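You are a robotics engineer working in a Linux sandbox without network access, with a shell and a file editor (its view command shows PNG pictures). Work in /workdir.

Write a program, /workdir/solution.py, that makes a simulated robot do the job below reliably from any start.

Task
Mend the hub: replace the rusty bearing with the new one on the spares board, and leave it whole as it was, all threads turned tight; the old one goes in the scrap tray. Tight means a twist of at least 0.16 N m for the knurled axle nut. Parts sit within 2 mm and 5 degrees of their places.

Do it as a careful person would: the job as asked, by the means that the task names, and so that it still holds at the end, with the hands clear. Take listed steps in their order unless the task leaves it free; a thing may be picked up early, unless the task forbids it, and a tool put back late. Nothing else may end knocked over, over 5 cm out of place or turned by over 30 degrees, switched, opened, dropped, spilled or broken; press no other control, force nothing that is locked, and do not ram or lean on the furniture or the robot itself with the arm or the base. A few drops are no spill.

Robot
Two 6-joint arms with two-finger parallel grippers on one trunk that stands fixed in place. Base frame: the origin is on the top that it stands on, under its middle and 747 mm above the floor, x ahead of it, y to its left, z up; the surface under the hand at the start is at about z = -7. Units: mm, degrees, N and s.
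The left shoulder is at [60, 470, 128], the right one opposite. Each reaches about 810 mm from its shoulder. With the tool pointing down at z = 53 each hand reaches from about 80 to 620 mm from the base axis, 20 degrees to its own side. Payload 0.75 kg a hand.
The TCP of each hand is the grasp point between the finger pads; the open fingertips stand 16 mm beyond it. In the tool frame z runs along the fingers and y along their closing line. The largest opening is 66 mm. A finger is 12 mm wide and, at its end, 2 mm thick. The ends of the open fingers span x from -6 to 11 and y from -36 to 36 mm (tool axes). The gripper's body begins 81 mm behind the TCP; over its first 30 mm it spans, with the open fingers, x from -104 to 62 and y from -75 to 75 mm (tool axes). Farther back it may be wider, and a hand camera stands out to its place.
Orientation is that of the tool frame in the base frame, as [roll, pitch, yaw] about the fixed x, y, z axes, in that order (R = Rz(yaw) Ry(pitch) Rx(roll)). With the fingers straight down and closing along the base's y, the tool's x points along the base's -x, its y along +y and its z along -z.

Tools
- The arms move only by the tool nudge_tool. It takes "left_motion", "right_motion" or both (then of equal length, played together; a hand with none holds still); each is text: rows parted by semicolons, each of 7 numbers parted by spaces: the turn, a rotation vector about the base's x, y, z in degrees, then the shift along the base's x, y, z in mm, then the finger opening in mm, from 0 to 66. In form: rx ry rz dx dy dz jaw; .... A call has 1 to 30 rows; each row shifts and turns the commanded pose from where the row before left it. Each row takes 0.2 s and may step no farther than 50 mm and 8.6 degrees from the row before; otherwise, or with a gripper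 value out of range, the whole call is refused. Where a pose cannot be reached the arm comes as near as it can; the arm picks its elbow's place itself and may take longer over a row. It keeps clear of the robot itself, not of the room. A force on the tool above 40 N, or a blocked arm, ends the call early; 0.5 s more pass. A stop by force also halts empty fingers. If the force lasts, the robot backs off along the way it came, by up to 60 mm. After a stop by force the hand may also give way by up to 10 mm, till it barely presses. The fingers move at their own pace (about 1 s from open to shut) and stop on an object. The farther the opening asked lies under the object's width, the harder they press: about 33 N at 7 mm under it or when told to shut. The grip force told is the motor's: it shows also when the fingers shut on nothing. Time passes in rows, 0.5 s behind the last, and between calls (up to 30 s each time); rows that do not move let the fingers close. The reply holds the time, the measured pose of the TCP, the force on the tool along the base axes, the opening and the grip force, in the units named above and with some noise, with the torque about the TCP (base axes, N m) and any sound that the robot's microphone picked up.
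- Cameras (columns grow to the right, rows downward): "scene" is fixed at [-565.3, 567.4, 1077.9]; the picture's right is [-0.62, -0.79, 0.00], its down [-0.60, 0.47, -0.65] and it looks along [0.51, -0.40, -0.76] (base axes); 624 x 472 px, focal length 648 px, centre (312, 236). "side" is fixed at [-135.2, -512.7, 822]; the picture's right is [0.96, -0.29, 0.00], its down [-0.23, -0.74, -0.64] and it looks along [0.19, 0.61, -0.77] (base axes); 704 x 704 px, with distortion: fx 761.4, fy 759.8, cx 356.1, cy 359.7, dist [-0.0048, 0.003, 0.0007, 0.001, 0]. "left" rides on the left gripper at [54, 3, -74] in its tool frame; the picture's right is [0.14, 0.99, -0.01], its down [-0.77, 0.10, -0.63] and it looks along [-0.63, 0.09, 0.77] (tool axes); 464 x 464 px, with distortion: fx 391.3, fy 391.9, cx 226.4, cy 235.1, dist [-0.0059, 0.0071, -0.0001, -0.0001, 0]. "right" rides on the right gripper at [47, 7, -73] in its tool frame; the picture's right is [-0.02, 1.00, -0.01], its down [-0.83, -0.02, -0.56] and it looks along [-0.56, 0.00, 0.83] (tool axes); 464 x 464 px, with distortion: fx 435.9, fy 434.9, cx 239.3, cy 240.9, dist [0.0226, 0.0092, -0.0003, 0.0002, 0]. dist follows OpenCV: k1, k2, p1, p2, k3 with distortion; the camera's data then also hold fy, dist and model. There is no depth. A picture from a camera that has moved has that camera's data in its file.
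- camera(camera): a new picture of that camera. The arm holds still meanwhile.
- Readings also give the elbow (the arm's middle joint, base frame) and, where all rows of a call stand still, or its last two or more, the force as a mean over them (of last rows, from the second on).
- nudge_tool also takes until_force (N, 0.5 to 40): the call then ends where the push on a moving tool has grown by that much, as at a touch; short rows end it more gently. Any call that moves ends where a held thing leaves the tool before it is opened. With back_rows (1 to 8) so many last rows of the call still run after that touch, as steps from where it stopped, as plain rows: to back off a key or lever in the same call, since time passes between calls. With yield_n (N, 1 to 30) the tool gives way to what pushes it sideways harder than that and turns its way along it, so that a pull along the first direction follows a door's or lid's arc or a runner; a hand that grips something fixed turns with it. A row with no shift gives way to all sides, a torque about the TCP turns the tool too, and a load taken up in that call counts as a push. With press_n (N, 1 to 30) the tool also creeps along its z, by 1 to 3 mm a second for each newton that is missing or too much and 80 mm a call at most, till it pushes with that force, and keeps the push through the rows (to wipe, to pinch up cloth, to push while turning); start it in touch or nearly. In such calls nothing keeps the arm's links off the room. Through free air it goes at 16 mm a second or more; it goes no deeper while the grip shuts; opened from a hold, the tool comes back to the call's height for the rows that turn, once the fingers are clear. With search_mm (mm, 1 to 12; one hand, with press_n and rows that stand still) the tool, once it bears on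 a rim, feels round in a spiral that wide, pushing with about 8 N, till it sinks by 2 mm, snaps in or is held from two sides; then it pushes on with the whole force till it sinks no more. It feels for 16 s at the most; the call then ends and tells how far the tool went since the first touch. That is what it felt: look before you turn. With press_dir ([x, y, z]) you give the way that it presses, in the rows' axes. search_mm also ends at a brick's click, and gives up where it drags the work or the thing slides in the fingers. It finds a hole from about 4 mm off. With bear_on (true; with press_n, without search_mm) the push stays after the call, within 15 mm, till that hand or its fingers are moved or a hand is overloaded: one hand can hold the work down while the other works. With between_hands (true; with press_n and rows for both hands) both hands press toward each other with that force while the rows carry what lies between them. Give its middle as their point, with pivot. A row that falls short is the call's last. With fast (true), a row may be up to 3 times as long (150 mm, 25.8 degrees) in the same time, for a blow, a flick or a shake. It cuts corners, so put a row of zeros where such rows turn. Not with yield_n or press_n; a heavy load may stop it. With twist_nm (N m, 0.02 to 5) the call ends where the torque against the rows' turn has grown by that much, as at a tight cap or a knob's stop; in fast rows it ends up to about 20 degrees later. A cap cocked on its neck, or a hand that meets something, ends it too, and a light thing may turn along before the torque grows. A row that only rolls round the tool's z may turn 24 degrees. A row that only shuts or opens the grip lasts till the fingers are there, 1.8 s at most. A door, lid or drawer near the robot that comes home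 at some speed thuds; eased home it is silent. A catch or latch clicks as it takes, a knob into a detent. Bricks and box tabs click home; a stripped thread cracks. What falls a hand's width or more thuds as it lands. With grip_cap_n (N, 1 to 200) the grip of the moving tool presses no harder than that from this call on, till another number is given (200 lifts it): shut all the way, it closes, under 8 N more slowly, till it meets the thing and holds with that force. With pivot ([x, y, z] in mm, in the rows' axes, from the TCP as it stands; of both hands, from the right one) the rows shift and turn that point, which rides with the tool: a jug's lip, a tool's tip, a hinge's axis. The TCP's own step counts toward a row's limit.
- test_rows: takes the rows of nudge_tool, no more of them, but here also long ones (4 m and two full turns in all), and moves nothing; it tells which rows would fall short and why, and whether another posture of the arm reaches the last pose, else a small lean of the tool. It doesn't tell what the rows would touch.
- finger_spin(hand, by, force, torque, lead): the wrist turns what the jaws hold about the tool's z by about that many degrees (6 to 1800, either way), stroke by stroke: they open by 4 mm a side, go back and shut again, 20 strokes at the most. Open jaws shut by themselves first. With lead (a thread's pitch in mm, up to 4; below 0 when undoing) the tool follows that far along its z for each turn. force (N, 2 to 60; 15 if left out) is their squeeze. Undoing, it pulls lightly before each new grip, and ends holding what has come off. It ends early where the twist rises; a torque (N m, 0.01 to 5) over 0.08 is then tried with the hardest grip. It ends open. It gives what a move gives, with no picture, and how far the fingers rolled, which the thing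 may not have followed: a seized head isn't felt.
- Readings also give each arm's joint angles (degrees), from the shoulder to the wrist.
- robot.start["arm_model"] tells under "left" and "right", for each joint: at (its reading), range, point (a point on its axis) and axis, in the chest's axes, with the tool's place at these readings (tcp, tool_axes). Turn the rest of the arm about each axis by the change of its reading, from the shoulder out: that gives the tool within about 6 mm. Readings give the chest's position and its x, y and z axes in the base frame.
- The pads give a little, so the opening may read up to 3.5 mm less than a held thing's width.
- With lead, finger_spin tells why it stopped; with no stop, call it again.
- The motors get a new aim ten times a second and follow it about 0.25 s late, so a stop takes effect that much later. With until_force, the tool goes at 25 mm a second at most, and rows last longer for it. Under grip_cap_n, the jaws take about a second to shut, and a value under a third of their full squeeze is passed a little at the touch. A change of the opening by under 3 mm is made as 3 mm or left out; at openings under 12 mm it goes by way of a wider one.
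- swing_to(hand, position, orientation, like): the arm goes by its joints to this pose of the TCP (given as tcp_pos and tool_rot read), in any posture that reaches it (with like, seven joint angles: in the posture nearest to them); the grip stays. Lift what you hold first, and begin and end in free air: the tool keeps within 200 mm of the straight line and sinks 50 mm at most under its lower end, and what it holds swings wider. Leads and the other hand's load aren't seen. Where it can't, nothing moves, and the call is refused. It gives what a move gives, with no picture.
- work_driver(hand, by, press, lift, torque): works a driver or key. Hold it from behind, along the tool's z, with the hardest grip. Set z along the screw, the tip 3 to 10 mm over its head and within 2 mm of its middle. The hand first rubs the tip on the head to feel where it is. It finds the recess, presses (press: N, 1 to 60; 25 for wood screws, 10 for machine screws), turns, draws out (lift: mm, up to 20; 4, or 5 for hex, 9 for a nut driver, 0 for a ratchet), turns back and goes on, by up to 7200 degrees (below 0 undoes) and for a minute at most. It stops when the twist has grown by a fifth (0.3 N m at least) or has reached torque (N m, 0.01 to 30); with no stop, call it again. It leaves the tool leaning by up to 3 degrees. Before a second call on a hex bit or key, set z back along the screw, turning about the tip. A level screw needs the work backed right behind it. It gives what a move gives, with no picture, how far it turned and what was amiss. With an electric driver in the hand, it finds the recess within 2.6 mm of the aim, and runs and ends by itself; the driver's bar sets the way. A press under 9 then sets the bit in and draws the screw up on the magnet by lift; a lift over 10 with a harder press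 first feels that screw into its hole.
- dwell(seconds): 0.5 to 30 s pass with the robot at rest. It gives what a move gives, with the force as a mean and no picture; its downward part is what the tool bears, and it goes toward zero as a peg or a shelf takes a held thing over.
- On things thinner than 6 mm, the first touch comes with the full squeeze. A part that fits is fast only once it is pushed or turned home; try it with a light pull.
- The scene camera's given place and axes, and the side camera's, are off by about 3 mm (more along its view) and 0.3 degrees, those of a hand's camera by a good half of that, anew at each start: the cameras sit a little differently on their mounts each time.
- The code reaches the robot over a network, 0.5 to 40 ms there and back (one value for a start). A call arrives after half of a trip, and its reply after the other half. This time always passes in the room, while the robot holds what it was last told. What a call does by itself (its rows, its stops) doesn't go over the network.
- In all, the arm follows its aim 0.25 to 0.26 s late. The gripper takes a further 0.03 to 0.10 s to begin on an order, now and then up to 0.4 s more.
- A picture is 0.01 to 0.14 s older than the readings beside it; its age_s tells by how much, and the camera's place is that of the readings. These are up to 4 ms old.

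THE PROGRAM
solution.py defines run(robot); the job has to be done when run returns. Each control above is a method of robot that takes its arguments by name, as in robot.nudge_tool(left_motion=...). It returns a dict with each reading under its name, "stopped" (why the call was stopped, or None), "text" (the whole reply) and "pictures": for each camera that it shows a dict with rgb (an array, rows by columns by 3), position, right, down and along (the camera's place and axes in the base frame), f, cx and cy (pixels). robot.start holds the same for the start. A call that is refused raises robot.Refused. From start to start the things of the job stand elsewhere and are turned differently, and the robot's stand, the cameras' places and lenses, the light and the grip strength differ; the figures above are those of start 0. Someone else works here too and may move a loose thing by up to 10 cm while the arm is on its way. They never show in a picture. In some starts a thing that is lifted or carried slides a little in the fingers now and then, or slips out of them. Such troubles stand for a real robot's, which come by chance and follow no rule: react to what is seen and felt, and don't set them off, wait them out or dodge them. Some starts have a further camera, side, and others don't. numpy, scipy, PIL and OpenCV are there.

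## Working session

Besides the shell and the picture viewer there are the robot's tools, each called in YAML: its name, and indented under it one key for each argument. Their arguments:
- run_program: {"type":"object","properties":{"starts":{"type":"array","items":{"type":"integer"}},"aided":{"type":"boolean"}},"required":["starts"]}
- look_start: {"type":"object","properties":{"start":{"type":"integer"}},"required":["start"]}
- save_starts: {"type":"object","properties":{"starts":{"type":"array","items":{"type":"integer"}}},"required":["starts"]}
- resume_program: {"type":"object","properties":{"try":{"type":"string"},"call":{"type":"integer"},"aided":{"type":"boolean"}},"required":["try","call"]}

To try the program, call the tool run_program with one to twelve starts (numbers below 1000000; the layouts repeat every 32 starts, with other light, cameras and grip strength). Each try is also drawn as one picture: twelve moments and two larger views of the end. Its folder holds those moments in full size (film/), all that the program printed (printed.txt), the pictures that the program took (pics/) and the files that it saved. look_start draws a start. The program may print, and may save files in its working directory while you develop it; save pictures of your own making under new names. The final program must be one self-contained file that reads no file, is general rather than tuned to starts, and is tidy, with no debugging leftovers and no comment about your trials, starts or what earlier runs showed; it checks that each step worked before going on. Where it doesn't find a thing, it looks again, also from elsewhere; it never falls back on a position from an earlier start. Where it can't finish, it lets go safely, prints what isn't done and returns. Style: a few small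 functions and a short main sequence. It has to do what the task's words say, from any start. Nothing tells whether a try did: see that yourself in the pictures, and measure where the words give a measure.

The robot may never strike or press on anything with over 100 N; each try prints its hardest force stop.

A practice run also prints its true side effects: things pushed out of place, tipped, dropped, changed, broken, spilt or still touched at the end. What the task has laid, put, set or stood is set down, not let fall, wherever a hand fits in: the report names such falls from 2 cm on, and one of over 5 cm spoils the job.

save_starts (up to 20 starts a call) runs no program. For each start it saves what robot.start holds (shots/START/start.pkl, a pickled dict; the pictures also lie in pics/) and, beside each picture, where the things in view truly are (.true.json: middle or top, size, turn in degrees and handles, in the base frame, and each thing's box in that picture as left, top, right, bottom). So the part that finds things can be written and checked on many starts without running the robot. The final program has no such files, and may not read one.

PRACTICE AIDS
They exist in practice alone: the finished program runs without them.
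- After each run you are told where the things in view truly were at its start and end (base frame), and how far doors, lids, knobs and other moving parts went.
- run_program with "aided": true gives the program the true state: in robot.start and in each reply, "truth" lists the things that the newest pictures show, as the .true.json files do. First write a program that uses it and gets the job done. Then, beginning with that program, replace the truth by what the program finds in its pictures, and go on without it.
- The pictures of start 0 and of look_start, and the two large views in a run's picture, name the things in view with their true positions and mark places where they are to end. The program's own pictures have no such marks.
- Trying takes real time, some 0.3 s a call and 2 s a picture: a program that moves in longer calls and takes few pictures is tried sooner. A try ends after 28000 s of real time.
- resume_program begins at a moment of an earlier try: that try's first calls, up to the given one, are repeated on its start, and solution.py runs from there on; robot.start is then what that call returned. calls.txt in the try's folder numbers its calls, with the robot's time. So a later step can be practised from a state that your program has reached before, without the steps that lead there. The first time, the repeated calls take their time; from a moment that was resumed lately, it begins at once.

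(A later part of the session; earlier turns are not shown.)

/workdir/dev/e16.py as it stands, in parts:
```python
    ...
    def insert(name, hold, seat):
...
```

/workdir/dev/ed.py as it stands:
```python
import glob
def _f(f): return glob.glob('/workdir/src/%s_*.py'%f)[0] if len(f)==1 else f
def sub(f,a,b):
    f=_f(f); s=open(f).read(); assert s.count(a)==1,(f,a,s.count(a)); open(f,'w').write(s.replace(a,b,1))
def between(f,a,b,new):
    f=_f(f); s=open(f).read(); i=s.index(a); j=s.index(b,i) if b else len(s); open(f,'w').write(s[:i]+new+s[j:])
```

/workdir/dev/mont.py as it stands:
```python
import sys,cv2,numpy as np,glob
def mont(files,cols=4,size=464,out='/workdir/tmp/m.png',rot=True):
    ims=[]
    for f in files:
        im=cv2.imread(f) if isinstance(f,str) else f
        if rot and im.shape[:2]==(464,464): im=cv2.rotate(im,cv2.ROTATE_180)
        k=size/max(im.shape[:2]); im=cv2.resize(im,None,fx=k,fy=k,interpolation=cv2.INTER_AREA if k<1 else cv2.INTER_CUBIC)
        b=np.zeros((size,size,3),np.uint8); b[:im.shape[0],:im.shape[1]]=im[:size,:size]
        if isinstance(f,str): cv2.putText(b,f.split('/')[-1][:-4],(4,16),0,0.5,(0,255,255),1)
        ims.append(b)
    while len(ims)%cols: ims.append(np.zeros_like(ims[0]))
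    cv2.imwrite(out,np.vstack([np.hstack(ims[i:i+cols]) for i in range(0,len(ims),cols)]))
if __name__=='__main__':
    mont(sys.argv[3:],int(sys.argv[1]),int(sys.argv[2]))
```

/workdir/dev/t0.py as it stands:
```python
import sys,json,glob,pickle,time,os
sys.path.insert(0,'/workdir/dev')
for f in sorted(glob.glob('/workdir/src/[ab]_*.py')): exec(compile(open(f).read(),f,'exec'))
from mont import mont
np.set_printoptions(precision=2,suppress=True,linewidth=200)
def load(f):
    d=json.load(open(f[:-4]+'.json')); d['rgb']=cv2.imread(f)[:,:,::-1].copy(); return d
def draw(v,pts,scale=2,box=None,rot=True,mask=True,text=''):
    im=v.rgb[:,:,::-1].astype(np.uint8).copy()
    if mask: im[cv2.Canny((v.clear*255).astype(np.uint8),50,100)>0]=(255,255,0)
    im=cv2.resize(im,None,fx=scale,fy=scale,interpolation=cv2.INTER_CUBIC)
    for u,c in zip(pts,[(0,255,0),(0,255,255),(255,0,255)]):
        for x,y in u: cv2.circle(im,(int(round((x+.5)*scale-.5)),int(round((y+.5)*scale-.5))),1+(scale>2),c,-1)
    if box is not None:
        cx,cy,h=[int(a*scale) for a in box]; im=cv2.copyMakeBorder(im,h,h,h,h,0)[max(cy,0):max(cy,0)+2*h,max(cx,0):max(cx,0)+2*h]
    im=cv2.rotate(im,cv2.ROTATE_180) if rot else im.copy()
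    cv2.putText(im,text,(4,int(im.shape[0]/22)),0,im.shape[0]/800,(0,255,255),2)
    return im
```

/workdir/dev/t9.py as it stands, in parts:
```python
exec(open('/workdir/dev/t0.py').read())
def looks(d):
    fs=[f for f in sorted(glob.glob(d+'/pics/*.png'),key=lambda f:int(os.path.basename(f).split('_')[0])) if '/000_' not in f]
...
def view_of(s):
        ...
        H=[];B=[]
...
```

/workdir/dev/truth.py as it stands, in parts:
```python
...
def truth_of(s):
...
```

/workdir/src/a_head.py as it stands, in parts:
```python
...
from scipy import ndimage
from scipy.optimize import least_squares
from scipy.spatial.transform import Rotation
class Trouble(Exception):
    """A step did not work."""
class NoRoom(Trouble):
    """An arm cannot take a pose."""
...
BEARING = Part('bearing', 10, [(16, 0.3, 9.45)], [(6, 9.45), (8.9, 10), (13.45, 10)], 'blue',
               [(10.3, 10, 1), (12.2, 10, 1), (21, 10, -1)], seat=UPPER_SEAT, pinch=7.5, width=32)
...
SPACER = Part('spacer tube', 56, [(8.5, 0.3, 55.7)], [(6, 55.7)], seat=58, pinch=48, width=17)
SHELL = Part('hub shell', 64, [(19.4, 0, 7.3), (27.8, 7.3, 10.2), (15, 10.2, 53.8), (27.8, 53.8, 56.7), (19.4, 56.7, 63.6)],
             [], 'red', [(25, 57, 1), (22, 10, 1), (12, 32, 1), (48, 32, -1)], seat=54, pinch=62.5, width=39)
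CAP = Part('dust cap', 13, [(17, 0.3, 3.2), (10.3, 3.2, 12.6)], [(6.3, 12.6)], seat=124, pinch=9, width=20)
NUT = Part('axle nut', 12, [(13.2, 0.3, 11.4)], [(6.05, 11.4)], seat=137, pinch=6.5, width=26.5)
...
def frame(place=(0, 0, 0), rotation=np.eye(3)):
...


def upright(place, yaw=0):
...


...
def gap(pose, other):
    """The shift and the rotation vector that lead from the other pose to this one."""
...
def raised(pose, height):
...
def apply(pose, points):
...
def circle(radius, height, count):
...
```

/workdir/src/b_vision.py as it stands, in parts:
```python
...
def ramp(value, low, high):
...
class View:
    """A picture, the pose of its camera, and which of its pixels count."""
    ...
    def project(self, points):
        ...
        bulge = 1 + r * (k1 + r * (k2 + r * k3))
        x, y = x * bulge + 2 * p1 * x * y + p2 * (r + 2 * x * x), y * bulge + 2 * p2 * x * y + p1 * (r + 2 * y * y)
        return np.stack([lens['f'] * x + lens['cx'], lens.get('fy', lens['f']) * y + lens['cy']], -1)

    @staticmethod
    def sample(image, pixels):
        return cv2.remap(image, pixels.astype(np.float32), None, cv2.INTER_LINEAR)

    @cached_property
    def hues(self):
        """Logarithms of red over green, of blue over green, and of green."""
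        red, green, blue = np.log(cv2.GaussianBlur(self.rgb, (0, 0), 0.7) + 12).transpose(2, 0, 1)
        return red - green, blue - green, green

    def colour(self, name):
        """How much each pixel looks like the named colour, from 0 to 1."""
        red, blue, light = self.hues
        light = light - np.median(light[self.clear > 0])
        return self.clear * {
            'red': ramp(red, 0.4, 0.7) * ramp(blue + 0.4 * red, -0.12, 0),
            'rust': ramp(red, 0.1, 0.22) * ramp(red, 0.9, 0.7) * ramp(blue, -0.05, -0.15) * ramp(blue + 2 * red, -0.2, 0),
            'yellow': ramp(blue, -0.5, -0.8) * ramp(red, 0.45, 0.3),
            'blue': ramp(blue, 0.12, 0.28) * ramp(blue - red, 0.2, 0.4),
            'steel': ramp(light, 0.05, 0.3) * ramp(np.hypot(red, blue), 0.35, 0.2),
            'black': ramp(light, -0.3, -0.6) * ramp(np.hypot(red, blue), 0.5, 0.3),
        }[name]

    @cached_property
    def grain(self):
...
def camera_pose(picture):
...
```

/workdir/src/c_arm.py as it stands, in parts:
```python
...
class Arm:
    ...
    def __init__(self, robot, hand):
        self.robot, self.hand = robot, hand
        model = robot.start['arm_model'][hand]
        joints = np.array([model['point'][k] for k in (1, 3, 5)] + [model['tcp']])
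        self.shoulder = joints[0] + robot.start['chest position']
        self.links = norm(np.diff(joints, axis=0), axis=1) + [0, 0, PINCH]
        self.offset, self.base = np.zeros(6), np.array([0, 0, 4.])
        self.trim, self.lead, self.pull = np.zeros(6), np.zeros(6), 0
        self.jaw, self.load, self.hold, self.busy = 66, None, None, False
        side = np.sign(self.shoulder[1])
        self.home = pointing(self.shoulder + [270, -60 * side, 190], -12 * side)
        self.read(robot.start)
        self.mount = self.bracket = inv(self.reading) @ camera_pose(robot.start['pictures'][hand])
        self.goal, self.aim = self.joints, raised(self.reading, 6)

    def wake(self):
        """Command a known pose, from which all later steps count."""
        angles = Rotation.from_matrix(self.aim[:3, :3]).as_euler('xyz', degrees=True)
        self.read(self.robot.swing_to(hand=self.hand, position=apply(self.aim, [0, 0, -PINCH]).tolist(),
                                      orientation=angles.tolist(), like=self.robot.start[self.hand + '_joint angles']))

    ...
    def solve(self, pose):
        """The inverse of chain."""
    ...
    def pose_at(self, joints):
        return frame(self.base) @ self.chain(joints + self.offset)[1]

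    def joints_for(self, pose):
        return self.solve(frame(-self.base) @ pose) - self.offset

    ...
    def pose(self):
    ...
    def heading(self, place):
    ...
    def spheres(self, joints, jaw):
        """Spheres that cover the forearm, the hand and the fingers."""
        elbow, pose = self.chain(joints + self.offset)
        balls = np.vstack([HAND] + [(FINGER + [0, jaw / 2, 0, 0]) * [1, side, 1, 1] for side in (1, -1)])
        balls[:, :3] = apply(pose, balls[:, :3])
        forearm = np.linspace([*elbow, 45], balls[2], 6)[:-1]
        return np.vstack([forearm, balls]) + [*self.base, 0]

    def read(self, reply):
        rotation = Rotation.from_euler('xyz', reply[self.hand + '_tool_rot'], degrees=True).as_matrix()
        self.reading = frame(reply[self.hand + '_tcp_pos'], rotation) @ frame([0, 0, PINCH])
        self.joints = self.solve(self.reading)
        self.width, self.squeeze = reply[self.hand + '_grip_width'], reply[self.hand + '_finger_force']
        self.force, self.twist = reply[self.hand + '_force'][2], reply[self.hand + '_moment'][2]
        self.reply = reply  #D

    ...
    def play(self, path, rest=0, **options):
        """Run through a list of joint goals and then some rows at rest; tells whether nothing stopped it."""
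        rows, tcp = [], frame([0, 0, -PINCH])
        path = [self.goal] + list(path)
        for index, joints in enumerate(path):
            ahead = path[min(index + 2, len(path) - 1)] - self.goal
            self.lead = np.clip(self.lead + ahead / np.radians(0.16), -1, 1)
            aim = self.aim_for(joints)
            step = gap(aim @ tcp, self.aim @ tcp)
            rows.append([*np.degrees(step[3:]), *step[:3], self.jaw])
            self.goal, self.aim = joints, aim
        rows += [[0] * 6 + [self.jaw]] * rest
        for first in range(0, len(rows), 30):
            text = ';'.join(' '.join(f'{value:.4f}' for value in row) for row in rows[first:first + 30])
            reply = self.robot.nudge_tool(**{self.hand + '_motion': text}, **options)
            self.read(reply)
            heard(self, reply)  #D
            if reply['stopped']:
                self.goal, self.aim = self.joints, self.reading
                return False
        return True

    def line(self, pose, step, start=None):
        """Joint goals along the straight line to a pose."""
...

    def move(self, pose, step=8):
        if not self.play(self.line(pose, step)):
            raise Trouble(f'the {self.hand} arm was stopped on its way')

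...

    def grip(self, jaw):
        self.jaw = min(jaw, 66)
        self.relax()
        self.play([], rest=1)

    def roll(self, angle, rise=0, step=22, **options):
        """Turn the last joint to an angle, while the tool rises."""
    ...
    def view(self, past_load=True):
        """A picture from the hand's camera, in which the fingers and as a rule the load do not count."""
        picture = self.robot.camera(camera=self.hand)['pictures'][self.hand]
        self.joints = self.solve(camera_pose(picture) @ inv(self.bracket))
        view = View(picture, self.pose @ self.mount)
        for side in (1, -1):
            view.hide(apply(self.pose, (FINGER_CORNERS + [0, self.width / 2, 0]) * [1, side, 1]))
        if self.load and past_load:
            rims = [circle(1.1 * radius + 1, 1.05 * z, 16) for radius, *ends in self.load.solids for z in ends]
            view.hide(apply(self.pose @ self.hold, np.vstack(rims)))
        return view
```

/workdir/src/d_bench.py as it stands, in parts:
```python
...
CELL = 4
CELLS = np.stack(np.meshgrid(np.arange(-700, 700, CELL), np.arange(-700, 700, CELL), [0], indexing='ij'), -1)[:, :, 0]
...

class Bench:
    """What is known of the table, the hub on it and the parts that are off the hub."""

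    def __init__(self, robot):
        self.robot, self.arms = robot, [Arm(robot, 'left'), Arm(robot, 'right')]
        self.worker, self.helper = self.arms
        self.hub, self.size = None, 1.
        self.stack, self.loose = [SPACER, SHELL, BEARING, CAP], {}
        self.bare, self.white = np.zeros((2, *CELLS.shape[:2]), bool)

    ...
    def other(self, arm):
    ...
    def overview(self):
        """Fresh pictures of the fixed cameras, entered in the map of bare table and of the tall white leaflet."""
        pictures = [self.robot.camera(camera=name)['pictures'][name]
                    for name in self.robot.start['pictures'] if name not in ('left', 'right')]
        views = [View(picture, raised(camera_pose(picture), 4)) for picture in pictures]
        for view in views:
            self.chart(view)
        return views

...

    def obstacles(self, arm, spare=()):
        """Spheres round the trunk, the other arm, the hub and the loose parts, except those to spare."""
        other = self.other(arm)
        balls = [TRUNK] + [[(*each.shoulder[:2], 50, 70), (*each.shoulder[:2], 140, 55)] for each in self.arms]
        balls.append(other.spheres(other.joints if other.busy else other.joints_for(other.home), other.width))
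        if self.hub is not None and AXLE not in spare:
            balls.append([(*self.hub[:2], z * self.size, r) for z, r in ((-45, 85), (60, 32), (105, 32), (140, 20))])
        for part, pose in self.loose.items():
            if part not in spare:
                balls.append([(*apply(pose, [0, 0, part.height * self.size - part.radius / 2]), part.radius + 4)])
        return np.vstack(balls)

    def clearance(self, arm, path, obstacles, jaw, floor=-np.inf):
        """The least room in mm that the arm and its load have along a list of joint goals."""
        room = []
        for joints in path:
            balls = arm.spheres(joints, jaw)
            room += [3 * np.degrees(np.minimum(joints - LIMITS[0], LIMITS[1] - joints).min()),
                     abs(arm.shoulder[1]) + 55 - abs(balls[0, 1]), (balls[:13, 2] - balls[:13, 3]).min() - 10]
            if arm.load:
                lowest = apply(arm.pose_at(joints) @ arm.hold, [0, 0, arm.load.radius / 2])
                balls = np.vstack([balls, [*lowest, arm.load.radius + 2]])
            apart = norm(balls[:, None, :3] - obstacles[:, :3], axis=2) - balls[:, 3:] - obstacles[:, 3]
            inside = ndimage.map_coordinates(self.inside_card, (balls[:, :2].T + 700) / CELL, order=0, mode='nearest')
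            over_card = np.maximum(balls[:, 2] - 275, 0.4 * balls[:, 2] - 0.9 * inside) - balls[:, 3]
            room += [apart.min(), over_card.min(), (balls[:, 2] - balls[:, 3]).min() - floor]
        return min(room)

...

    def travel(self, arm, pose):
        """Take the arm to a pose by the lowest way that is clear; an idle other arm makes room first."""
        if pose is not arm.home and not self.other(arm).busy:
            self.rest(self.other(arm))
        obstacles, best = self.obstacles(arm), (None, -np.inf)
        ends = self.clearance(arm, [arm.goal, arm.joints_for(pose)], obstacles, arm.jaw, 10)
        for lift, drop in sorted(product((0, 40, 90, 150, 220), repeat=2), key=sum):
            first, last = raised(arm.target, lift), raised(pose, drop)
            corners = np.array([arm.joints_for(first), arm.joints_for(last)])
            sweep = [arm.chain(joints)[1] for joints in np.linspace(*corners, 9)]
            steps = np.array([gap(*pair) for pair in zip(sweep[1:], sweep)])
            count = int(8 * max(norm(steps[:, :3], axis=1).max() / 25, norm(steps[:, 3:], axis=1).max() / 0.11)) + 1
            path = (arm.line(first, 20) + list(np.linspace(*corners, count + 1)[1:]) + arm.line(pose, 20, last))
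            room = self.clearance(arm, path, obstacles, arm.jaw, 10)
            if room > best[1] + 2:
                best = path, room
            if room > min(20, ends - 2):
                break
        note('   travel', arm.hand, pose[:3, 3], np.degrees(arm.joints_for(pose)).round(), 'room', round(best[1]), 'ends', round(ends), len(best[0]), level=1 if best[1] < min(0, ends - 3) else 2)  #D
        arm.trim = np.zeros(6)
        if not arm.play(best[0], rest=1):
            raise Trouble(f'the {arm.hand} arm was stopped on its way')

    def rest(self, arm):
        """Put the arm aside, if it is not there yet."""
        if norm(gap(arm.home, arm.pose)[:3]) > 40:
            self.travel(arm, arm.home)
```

View /workdir/tmp/m.png

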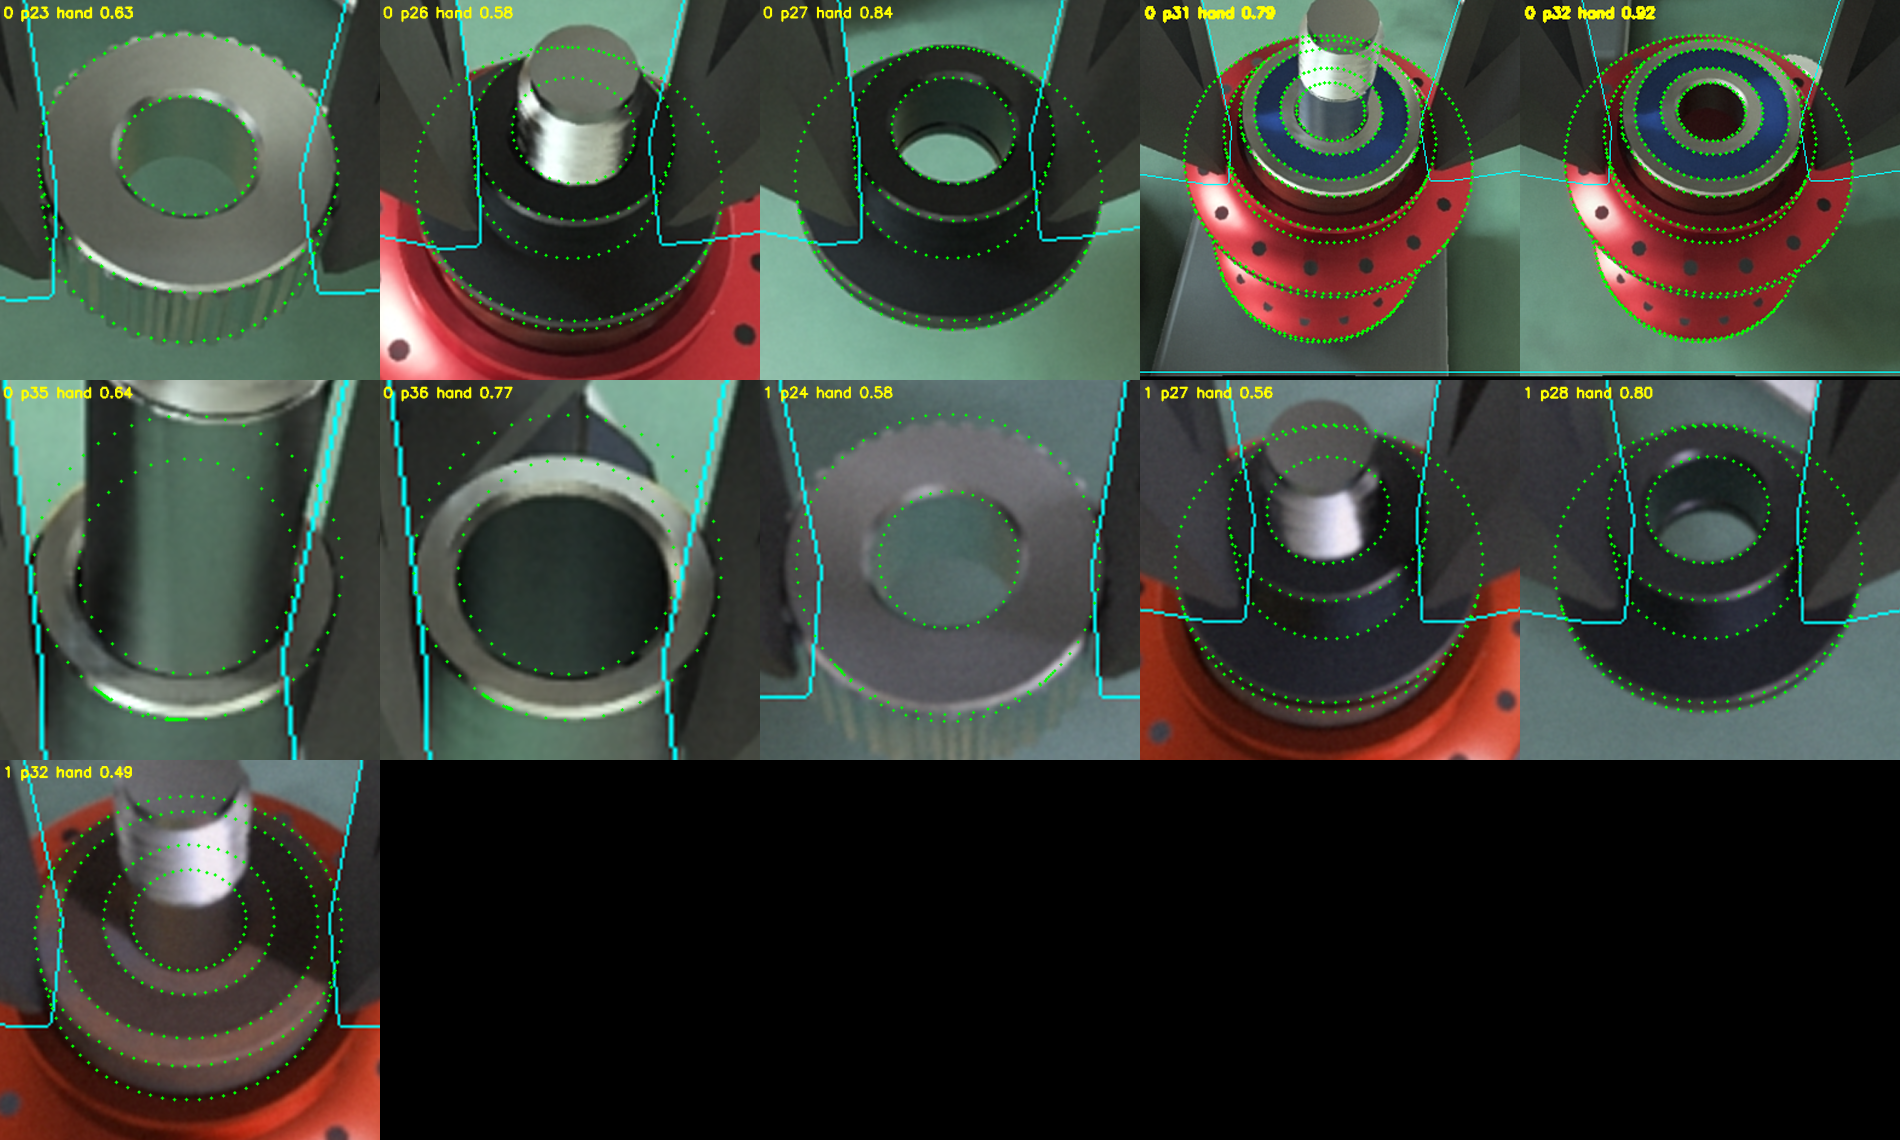

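```bash
cd /workdir && cat > dev/t11.py <<'E'
__name__='x'; exec(open('/workdir/dev/t9.py').read())
for d in sorted(glob.glob('runs/'+sys.argv[1])):
    for s in looks(d):
        if s['part']['name']!='rusty bearing': continue
        v=view_of(s); out=[]
        for r in (7.5,11,14.7):
            u=v.project(apply(s['pose'],circle(r,10,40)*s['size']))[None]; ok=v.sample(v.clear,u)[0]>.9
            out.append(np.median([v.sample(h,u)[0][ok] for h in v.hues],1))
        red,blue,light=v.hues; g=(red<-.15)&(blue<.2)&(v.clear>0)
        print(d[9:],s['n'],s['tag'],*out,'table',np.array([np.median(h[g]) for h in v.hues]))
E
python3 dev/t11.py '0[23]*'
```

```text
Traceback (most recent call last):
  File "/workdir/dev/t11.py", line 3, in <module>
    for s in looks(d):
             ~~~~~^^^
  File "<string>", line 6, in looks
IndexError: list index out of range
```

```bash
cd /workdir && python3 dev/t11.py '029*'; ls runs/029_start1/pics | grep png | sed -n '33,42p'; python3 - <<'E'
import sys,glob,os; sys.path.insert(0,'dev')
from mont import mont
fs=[f for f in sorted(glob.glob('runs/029_start1/pics/*.png'),key=lambda f:int(os.path.basename(f).split('_')[0])) if '/000_' not in f]
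mont([fs[29],fs[33],fs[34],fs[45]],4,400,rot=False)
E
```

```text
start1 32 hand [ 0.16 -0.01  4.5 ] [ 0.17 -0.02  4.17] [ 0.24 -0.07  4.55] table [-0.17  0.    4.89]
237_left.png
264_left.png
266_left.png
268_left.png
283_left.png
298_left.png
300_left.png
302_left.png
304_left.png
306_left.png
```

View /workdir/tmp/m.png

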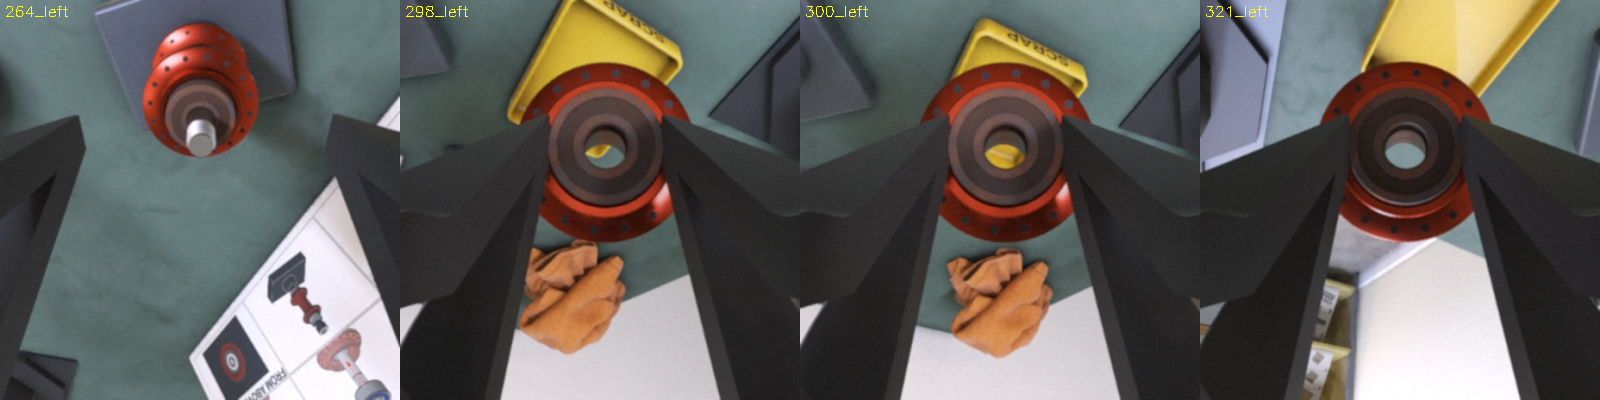

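```bash
cd /workdir && cp -r src tmp/src_029 && cat > tmp/p1.py <<'E'
import sys; sys.path.insert(0,'/workdir/dev')
from ed import *
# ---- vision
between('b',"        red, blue, light = self.hues\n        light = light -","    @cached_property\n    def grain",'''        red, blue, light = self.hues
        table = [np.median(hue[2 * red + blue <= np.percentile(2 * red + blue, 20)]) for hue in self.hues]
        return self.clear * {
            'red': ramp(red, 0.4, 0.7) * ramp(blue + 0.4 * red, -0.12, 0),
            'rust': ramp(red - blue, 0.03, 0.13) * ramp(abs(red - 0.3), 0.35, 0.25) * ramp(blue, -0.55, -0.4),
            'yellow': ramp(blue, -0.5, -0.8) * ramp(red, 0.45, 0.3),
            'blue': ramp(blue, 0.12, 0.28) * ramp(blue - red, 0.2, 0.4),
            'bare': (red < 0.55 * table[0]) & (abs(blue - table[1]) < 0.14) & (light > table[2] - 0.7),
            'white': (red > 0.5 * table[0]) & (abs(blue) < 0.3) & (light > table[2] + 0.1),
        }[name]

''')
# ---- arm
sub('c',"self.offset, self.base = np.zeros(6), np.array([0, 0, 4.])","self.offset, self.base = np.zeros(6), frame([0, 0, 4])")
sub('c',"return frame(self.base) @ self.chain","return self.base @ self.chain")
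sub('c',"self.solve(frame(-self.base) @ pose)","self.solve(inv(self.base) @ pose)")
sub('c',"""        balls[:, :3] = apply(pose, balls[:, :3])
        forearm = np.linspace([*elbow, 45], balls[2], 6)[:-1]
        return np.vstack([forearm, balls]) + [*self.base, 0]""","""        balls[:, :3] = apply(self.base @ pose, balls[:, :3])
        return np.vstack([np.linspace([*elbow, 45], balls[2], 6)[:-1], balls])""")
sub('c',"like=self.robot.start[self.hand + '_joint angles']))","like=list(self.posture)))")
sub('c',"        self.joints = self.solve(self.reading)\n        self.width,","        self.joints, self.posture = self.solve(self.reading), reply[self.hand + '_joint angles']\n        self.width,")
sub('c',"            if reply['stopped']:","            if reply['stopped'] or 'out of reach' in reply['text']:")
sub('c',"FINGER_CORNERS + [0, self.width / 2, 0]","FINGER_CORNERS + [0, self.width / 2 + bool(self.load), 0]")
sub('c',"""    def grip(self, jaw):
        self.jaw = min(jaw, 66)""","""    def grip(self, jaw):
        self.jaw = np.clip(jaw, 0, 66)""")
# ---- bench
sub('d',"""        self.stack, self.loose = [SPACER, SHELL, BEARING, CAP], {}
        self.bare, self.white = np.zeros((2, *CELLS.shape[:2]), bool)""","""        self.stack, self.loose = [SPACER, SHELL, BEARING, CAP, NUT], {}
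        self.bare, self.leaflet = np.zeros(CELLS.shape[:2], bool), None""")
sub('d',"TRUNK =","LEAFLET = np.array([97, 210, 265])                          # it stands like a tent: half depth, half width, height\nTRUNK =")
between('d','        """Fresh pictures of the fixed','    def obstacles','''        """Fresh pictures of the fixed cameras; they also update the map of bare table and the leaflet's pose."""
        pictures = [self.robot.camera(camera=name)['pictures'][name]
                    for name in self.robot.start['pictures'] if name not in ('left', 'right')]
        views = [View(picture, raised(camera_pose(picture), 4)) for picture in pictures]
        for view in views:
            self.bare |= ndimage.binary_opening(plan(view, view.colour('bare')) > 0.9, iterations=2)
        self.leaflet = find_leaflet(views)
        return views

''')
sub('d','''class Bench:''','''def plan(view, image, height=0):
    """What an image of the view holds over each cell of the table, at a height."""
    return view.sample(image, view.project(CELLS + [0, 0, height]))


def find_leaflet(views):
    """The pose in which the leaflet's face best covers the white that stands out against the bare table."""
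    contrasts = [view.colour('white') - view.colour('bare') for view in views]
    layers = {z: sum(plan(*each, z) for each in zip(views, contrasts))[::2, ::2] for z in (-45, -12, 12, 45, 90)}
    best = -np.inf, None
    for yaw in range(0, 360, 4):
        score = -100. * (norm(CELLS[::2, ::2], axis=2) > 600)
        for z, y in product(layers, np.arange(-255, 256, 30)):
            spot = apply(upright([0, 0, 0], yaw), [LEAFLET[0] * (z / LEAFLET[2] - 1), y, 0])[:2] / (2 * CELL)
            seen = np.roll(layers[z], -spot.round().astype(int), (0, 1))
            score += seen if z > 0 and abs(y) < LEAFLET[1] else -seen * (1 if z < 0 else 3)
        if score.max() > best[0]:
            best = score.max(), upright(CELLS[::2, ::2].reshape(-1, 3)[score.argmax()], yaw)
    return best[1]


class Bench:''')
between('d',"            inside = ndimage.map_coordinates","        return min(room)",'''            x, y, z = abs(apply(inv(self.leaflet), balls[:, :3])).T - [[0], [LEAFLET[1]], [LEAFLET[2]]]
            off_leaflet = np.max([0.94 * x + 0.34 * z - 5, y - 15, z], axis=0) - balls[:, 3]
            room += [apart.min(), off_leaflet.min(), (balls[:, 2] - balls[:, 3]).min() - floor]
''')
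sub('d',"""                     abs(arm.shoulder[1]) + 55 - abs(balls[0, 1]), (balls[:13, 2] - balls[:13, 3]).min() - 10]""",
"""                     abs(arm.shoulder[1]) + 55 - abs(balls[0, 1]), (balls[:13, 2] - balls[:13, 3]).min() - 10,
                     norm(balls[7, :2] - arm.shoulder[:2]) - 110]""")
between('d',"    def travel(","    def rest(",'''    def travel(self, arm, pose):
        """Take the arm to a pose by the shortest way that is clear; an idle other arm makes room first."""
        if pose is not arm.home and not self.other(arm).busy:
            self.rest(self.other(arm))
        obstacles, best = self.obstacles(arm), (None, -np.inf)
        ends = self.clearance(arm, [arm.goal, arm.joints_for(pose)], obstacles, arm.jaw, 10)
        for detour in sorted(product((0, 40, 100, 180), (0, 40, 100, 180), (0, 70, 160)), key=sum):
            path = arm.route(pose, *detour)
            room = self.clearance(arm, path, obstacles, arm.jaw, 10)
            if room > best[1] + 2:
                best = path, room
            if room > min(20, ends - 2):
                break
        note('   travel', arm.hand, pose[:3, 3], np.degrees(arm.joints_for(pose)).round(), 'room', round(best[1]), 'ends', round(ends), len(best[0]), level=1 if best[1] < min(0, ends - 3) else 2)  #D
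        if best[1] < min(0, ends) - 5:
            raise NoRoom(f'the {arm.hand} arm finds no clear way')
        arm.trim = np.zeros(6)
        if not arm.play(best[0], rest=1):
            raise Trouble(f'the {arm.hand} arm was stopped on its way')

''')
sub('c',"    def move(self, pose, step=8):",'''    def route(self, pose, lift, drop, inward):
        """Joint goals that lead up, across with a bulge toward the shoulder, and down to a pose."""
        first, last = raised(self.target, lift), raised(pose, drop)
        start, end = self.joints_for(first), self.joints_for(last)
        middle = self.pose_at((start + end) / 2)
        bulge = frame(apply(upright([0, 0, 0], self.heading(middle[:3, 3])), [-inward, 0, 0]))
        across = CubicSpline([0, 0.5, 1], [start, self.joints_for(bulge @ middle) if inward else (start + end) / 2, end])
        sweep = [self.pose_at(joints) for joints in across(np.linspace(0, 1, 9))]
        steps = np.array([gap(*pair) for pair in zip(sweep[1:], sweep)])
        count = int(8 * max(norm(steps[:, :3], axis=1).max() / 25, norm(steps[:, 3:], axis=1).max() / 0.11)) + 1
        return self.line(first, 20) + list(across(np.linspace(0, 1, count + 1)[1:])) + self.line(pose, 20, last)

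    def move(self, pose, step=8):''')
sub('a',"from scipy.optimize","from scipy.interpolate import CubicSpline\nfrom scipy.optimize")
E
python3 tmp/p1.py && cat > dev/sim.py <<'E'
import sys,glob,pickle,time,os
sys.path.insert(0,'/workdir/dev')
for f in sorted(glob.glob('/workdir/src/[a-w]_*.py')): exec(compile(open(f).read(),f,'exec'))
from truth import truth_of
from mont import mont
np.set_printoptions(precision=1,suppress=True,linewidth=200)
def note(*a,**k): pass
shown=heard=note
class Fake:
    def __init__(s,n): s.start=pickle.load(open('/workdir/shots/%d/start.pkl'%n,'rb'))
    def camera(s,camera): return s.start
E
cat > dev/t12.py <<'E'
exec(open('/workdir/dev/sim.py').read())
ims=[]
for n in range(32):
    r=Fake(n); del r.start['pictures']['side']; b=Bench(r); t=time.time(); v=b.overview()[0]; T=truth_of(n)
    L=b.leaflet; e=''
    if 'hub leaflet' in T:
        l=T['hub leaflet']; e=apply(inv(L),l['centre'])[:2],round((np.degrees(np.arctan2(L[1,0],L[0,0]))-l['yaw']-90+90)%180-90)
    print(n,L[:2,3],*e,round(time.time()-t,1),end=' | ')
    im=v.rgb[:,:,::-1].astype(np.uint8).copy(); im[v.colour('bare')>0]//=np.uint8(2)
    cv2.polylines(im,[v.project(apply(L,[[-97,-210,0],[-97,210,0],[0,210,265],[0,-210,265]])).astype(np.int32)],True,(0,0,255),3); ims.append(im)
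mont(ims,8,240,rot=False)
E
python3 dev/t12.py
```

```text
0 [356. -20.] [ -3.  -23.9] -4 0.5 | 1 [ 404. -100.] [-7.  5.] -1 0.5 | 2 [436.   4.] 0.5 | 3 [380. -12.] [  1. -10.] 1 0.5 | 4 [ 204. -564.] [ 467.1 -377.8] -85 0.5 | 5 [388.  44.] [ 0.5 -7.1] 2 0.5 | 6 [476.  28.] 0.5 | 7 [348.  60.] [ 2.4 -6.6] -1 0.5 | 8 [-260.   60.] 0.5 | 9 [380. -36.] 0.5 | 10 [396. 100.] [-8.7 -4.8] 0 0.5 | 11 [452. -68.] [-6.  -8.9] -1 0.5 | 12 [-220.    4.] 0.5 | 13 [500.  12.] [-6. 15.] 3 0.5 | 14 [ 476. -116.] [-16.1   6.8] -2 0.5 | 15 [468. -68.] [ 8.5 13. ] 1 0.5 | 16 [396. -20.] [-2.   6.8] 3 0.5 | 17 [ 460. -100.] [2.3 3.6] 2 0.5 | 18 [ 428. -148.] [-2.8 -3.2] 2 0.5 | 19 [428. -20.] 0.5 | 20 [420. -60.] [  3.3 -10.6] 1 0.5 | 21 [ 428. -156.] [1.6 1.5] 1 0.5 | 22 [420.  92.] [-11.4   7.4] -1 0.5 | 23 [436. -44.] [ -6. -17.] -2 0.5 | 24 [444.  12.] 0.5 | 25 [-204.  100.] 0.5 | 26 [452.  28.] [ 8.2 11.6] 0 0.5 | 27 [404. 132.] [ -7.  -13.6] -3 0.5 | 28 [428. 164.] [-5.   0.8] 0 0.5 | 29 [ 420. -132.] [-2.2 -0.1] 0 0.5 | 30 [428. -28.] [10.  12.2] 3 0.5 | 31 [388.  60.] [12.5  8.7] 1 0.5 | 
```

View /workdir/tmp/m.png

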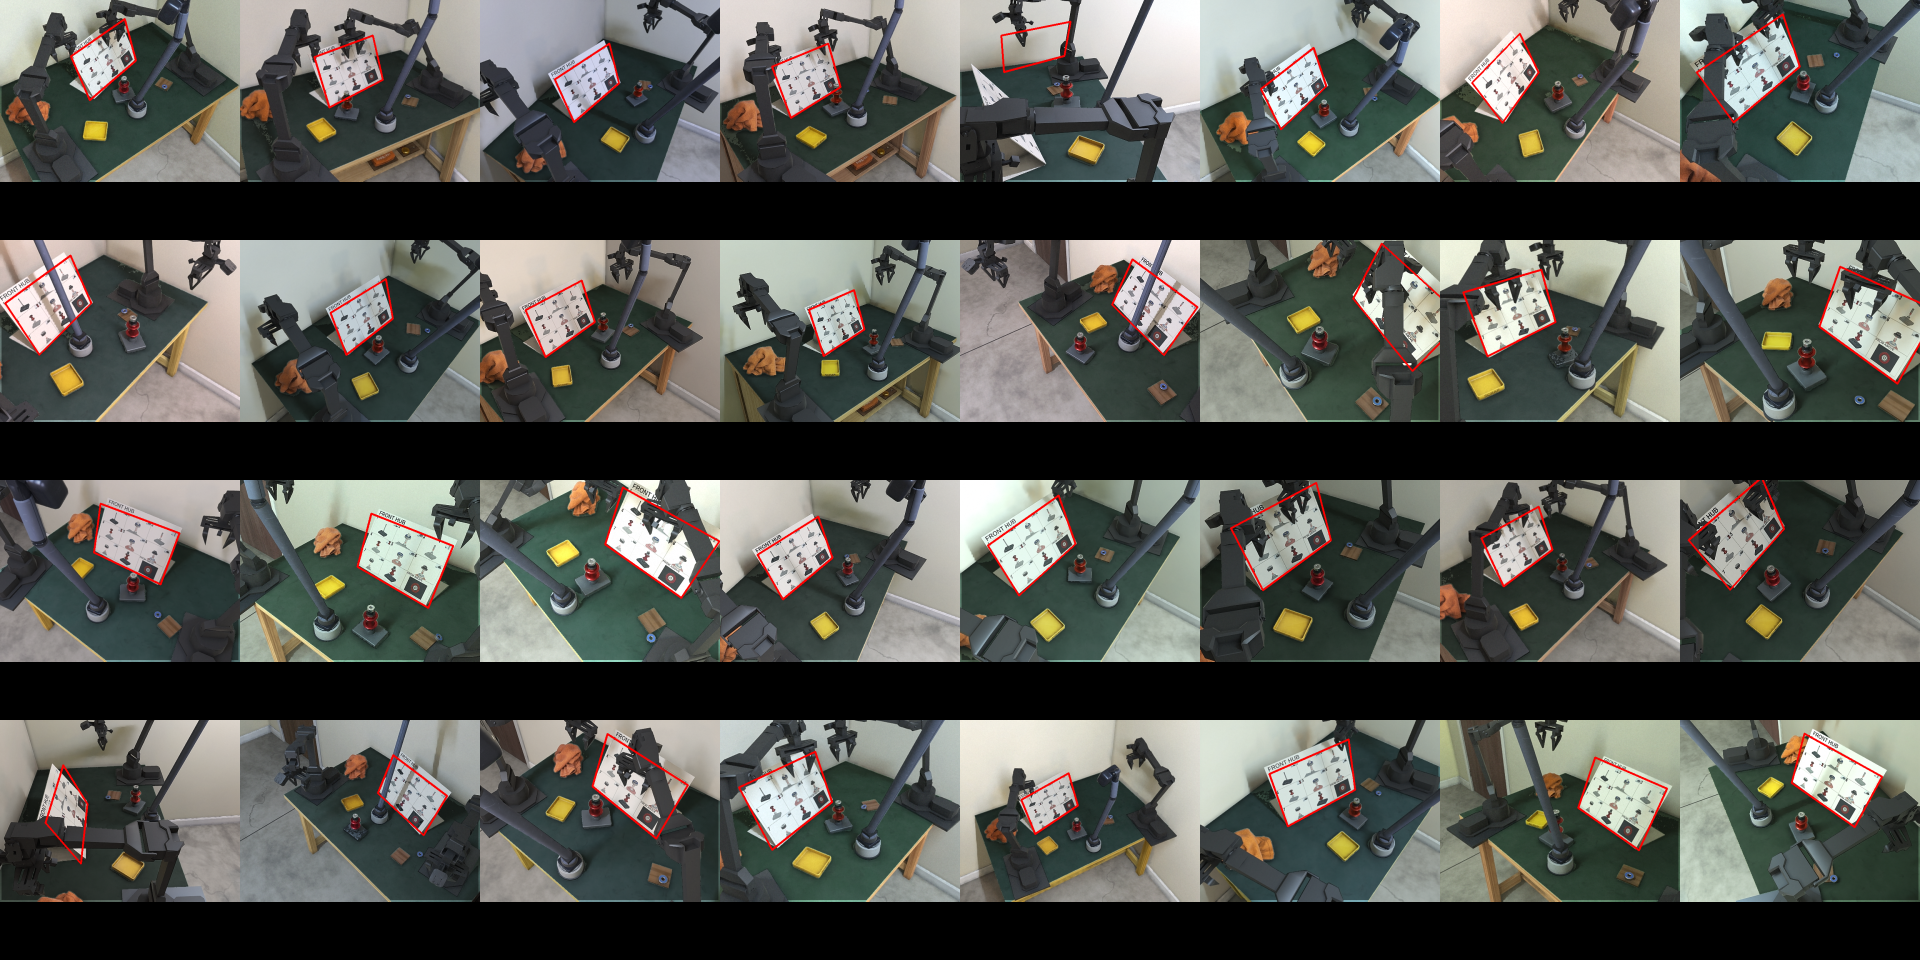

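```bash
cd /workdir && cat > tmp/p2.py <<'E'
import sys; sys.path.insert(0,'/workdir/dev')
from ed import *
sub('d',"LEAFLET = np.array([97, 210, 265])                          # it stands like a tent: half depth, half width, height\n","LEAFLET_DEPTH, LEAFLET_WIDTH, LEAFLET_HEIGHT, LEAFLET_LEAN = 193, 420, 265, 0.5\n")
between('d',"def find_leaflet","class Bench",'''def find_leaflet(views):
    """The pose of the leaflet's lower edge, where its white face stands out best against the bare table."""
    contrasts, places = [view.colour('white') - view.colour('bare') for view in views], CELLS[::2, ::2]
    layers = {z: sum(plan(*each, z) for each in zip(views, contrasts))[::2, ::2] for z in (-45, -12, 12, 45, 90)}
    best = -np.inf, None
    for yaw in range(0, 360, 4):
        score = np.where((abs(places) < [480, 300, 1]).all(2), 0, -np.inf)
        for z, y in product(layers, np.arange(-255, 256, 30)):
            spot = apply(upright([0, 0, 0], yaw), [LEAFLET_LEAN * z, y, 0])[:2] / (2 * CELL)
            weight = -1 if z < 0 else 1 if abs(y) < LEAFLET_WIDTH / 2 else -3
            score += weight * np.roll(layers[z], -spot.round().astype(int), (0, 1))
        if score.max() > best[0]:
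            best = score.max(), upright(places.reshape(-1, 3)[score.argmax()], yaw)
    return best[1]


''')
between('d',"            x, y, z = abs(apply(inv(self.leaflet)","            room += [apart.min()",'''            x, y, z = apply(inv(self.leaflet), balls[:, :3]).T
            off_leaflet = np.max([0.9 * (LEAFLET_LEAN * z - x) - 5, x - LEAFLET_DEPTH, abs(y) - LEAFLET_WIDTH / 2 - 20,
                                  z - LEAFLET_HEIGHT - 5], axis=0) - balls[:, 3]
''')
sub('d',"        self.leaflet = find_leaflet(views)\n","")
sub('d',"they also update the map of bare table and the leaflet's pose.","they are also entered in the map of bare table.")
E
python3 tmp/p2.py; sed -i 's/v=b.overview()\[0\]; T=truth_of(n)/v=b.overview()[0]; b.leaflet=find_leaflet([v,v]+[a.view() for a in b.arms]); T=truth_of(n)/; s/\[\[-97,-210,0\],\[-97,210,0\],\[0,210,265\],\[0,-210,265\]\]/[[0,-210,0],[0,210,0],[132,210,265],[132,-210,265]]/; s/l\[.centre.\])\[:2\],/l["centre"])[:2]-[97,0],/; s/,round(time.time()-t,1)//' dev/t12.py; python3 dev/t12.py
```

```text
0 [260. -44.] [-191.2   27. ] 0 | 1 [308. -92.] [-8. -3.] -1 | 2 [340.   4.] | 3 [292. -12.] [ -8. -10.] 1 | 4 [324. -36.] [ 2.8 12.5] -1 | 5 [292.  28.] [0.4 2.2] 2 | 6 [380. -12.] | 7 [252.  76.] [ 2.7 -2.3] -1 | 8 [-164.   68.] | 9 [284. -28.] | 10 [300.  76.] [-6.8 -8.2] 0 | 11 [356. -92.] [-4.1 -5.4] -1 | 12 [-132.  -20.] | 13 [396.  36.] [ 1.4 -2.1] -1 | 14 [ 372. -100.] [-7.7 -0.8] 2 | 15 [380. -36.] [4.2 0. ] 1 | 16 [300.   4.] [-0.5  3.1] -1 | 17 [364. -76.] [4.2 0. ] 2 | 18 [ 340. -132.] [-10.2  -7. ] -2 | 19 [324. -20.] | 20 [324. -36.] [  5.2 -14.1] 1 | 21 [ 340. -124.] [-1.8  1.7] -3 | 22 [324.  68.] [-9.5  4. ] -1 | 23 [332. -52.] [ 1. -9.] -2 | 24 [332. -68.] | 25 [-108.   52.] | 26 [356.  36.] [ 7.5 10.3] 0 | 27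 [316.  84.] [-6.2  8.3] -3 | 28 [332. 132.] [-0.9 -2. ] 0 | 29 [332. -76.] [ 4.8 -8.2] 0 | 30 [332.  12.] [16.   8.1] -1 | 31 [300.  12.] [15.6  2.8] 1 | 
```

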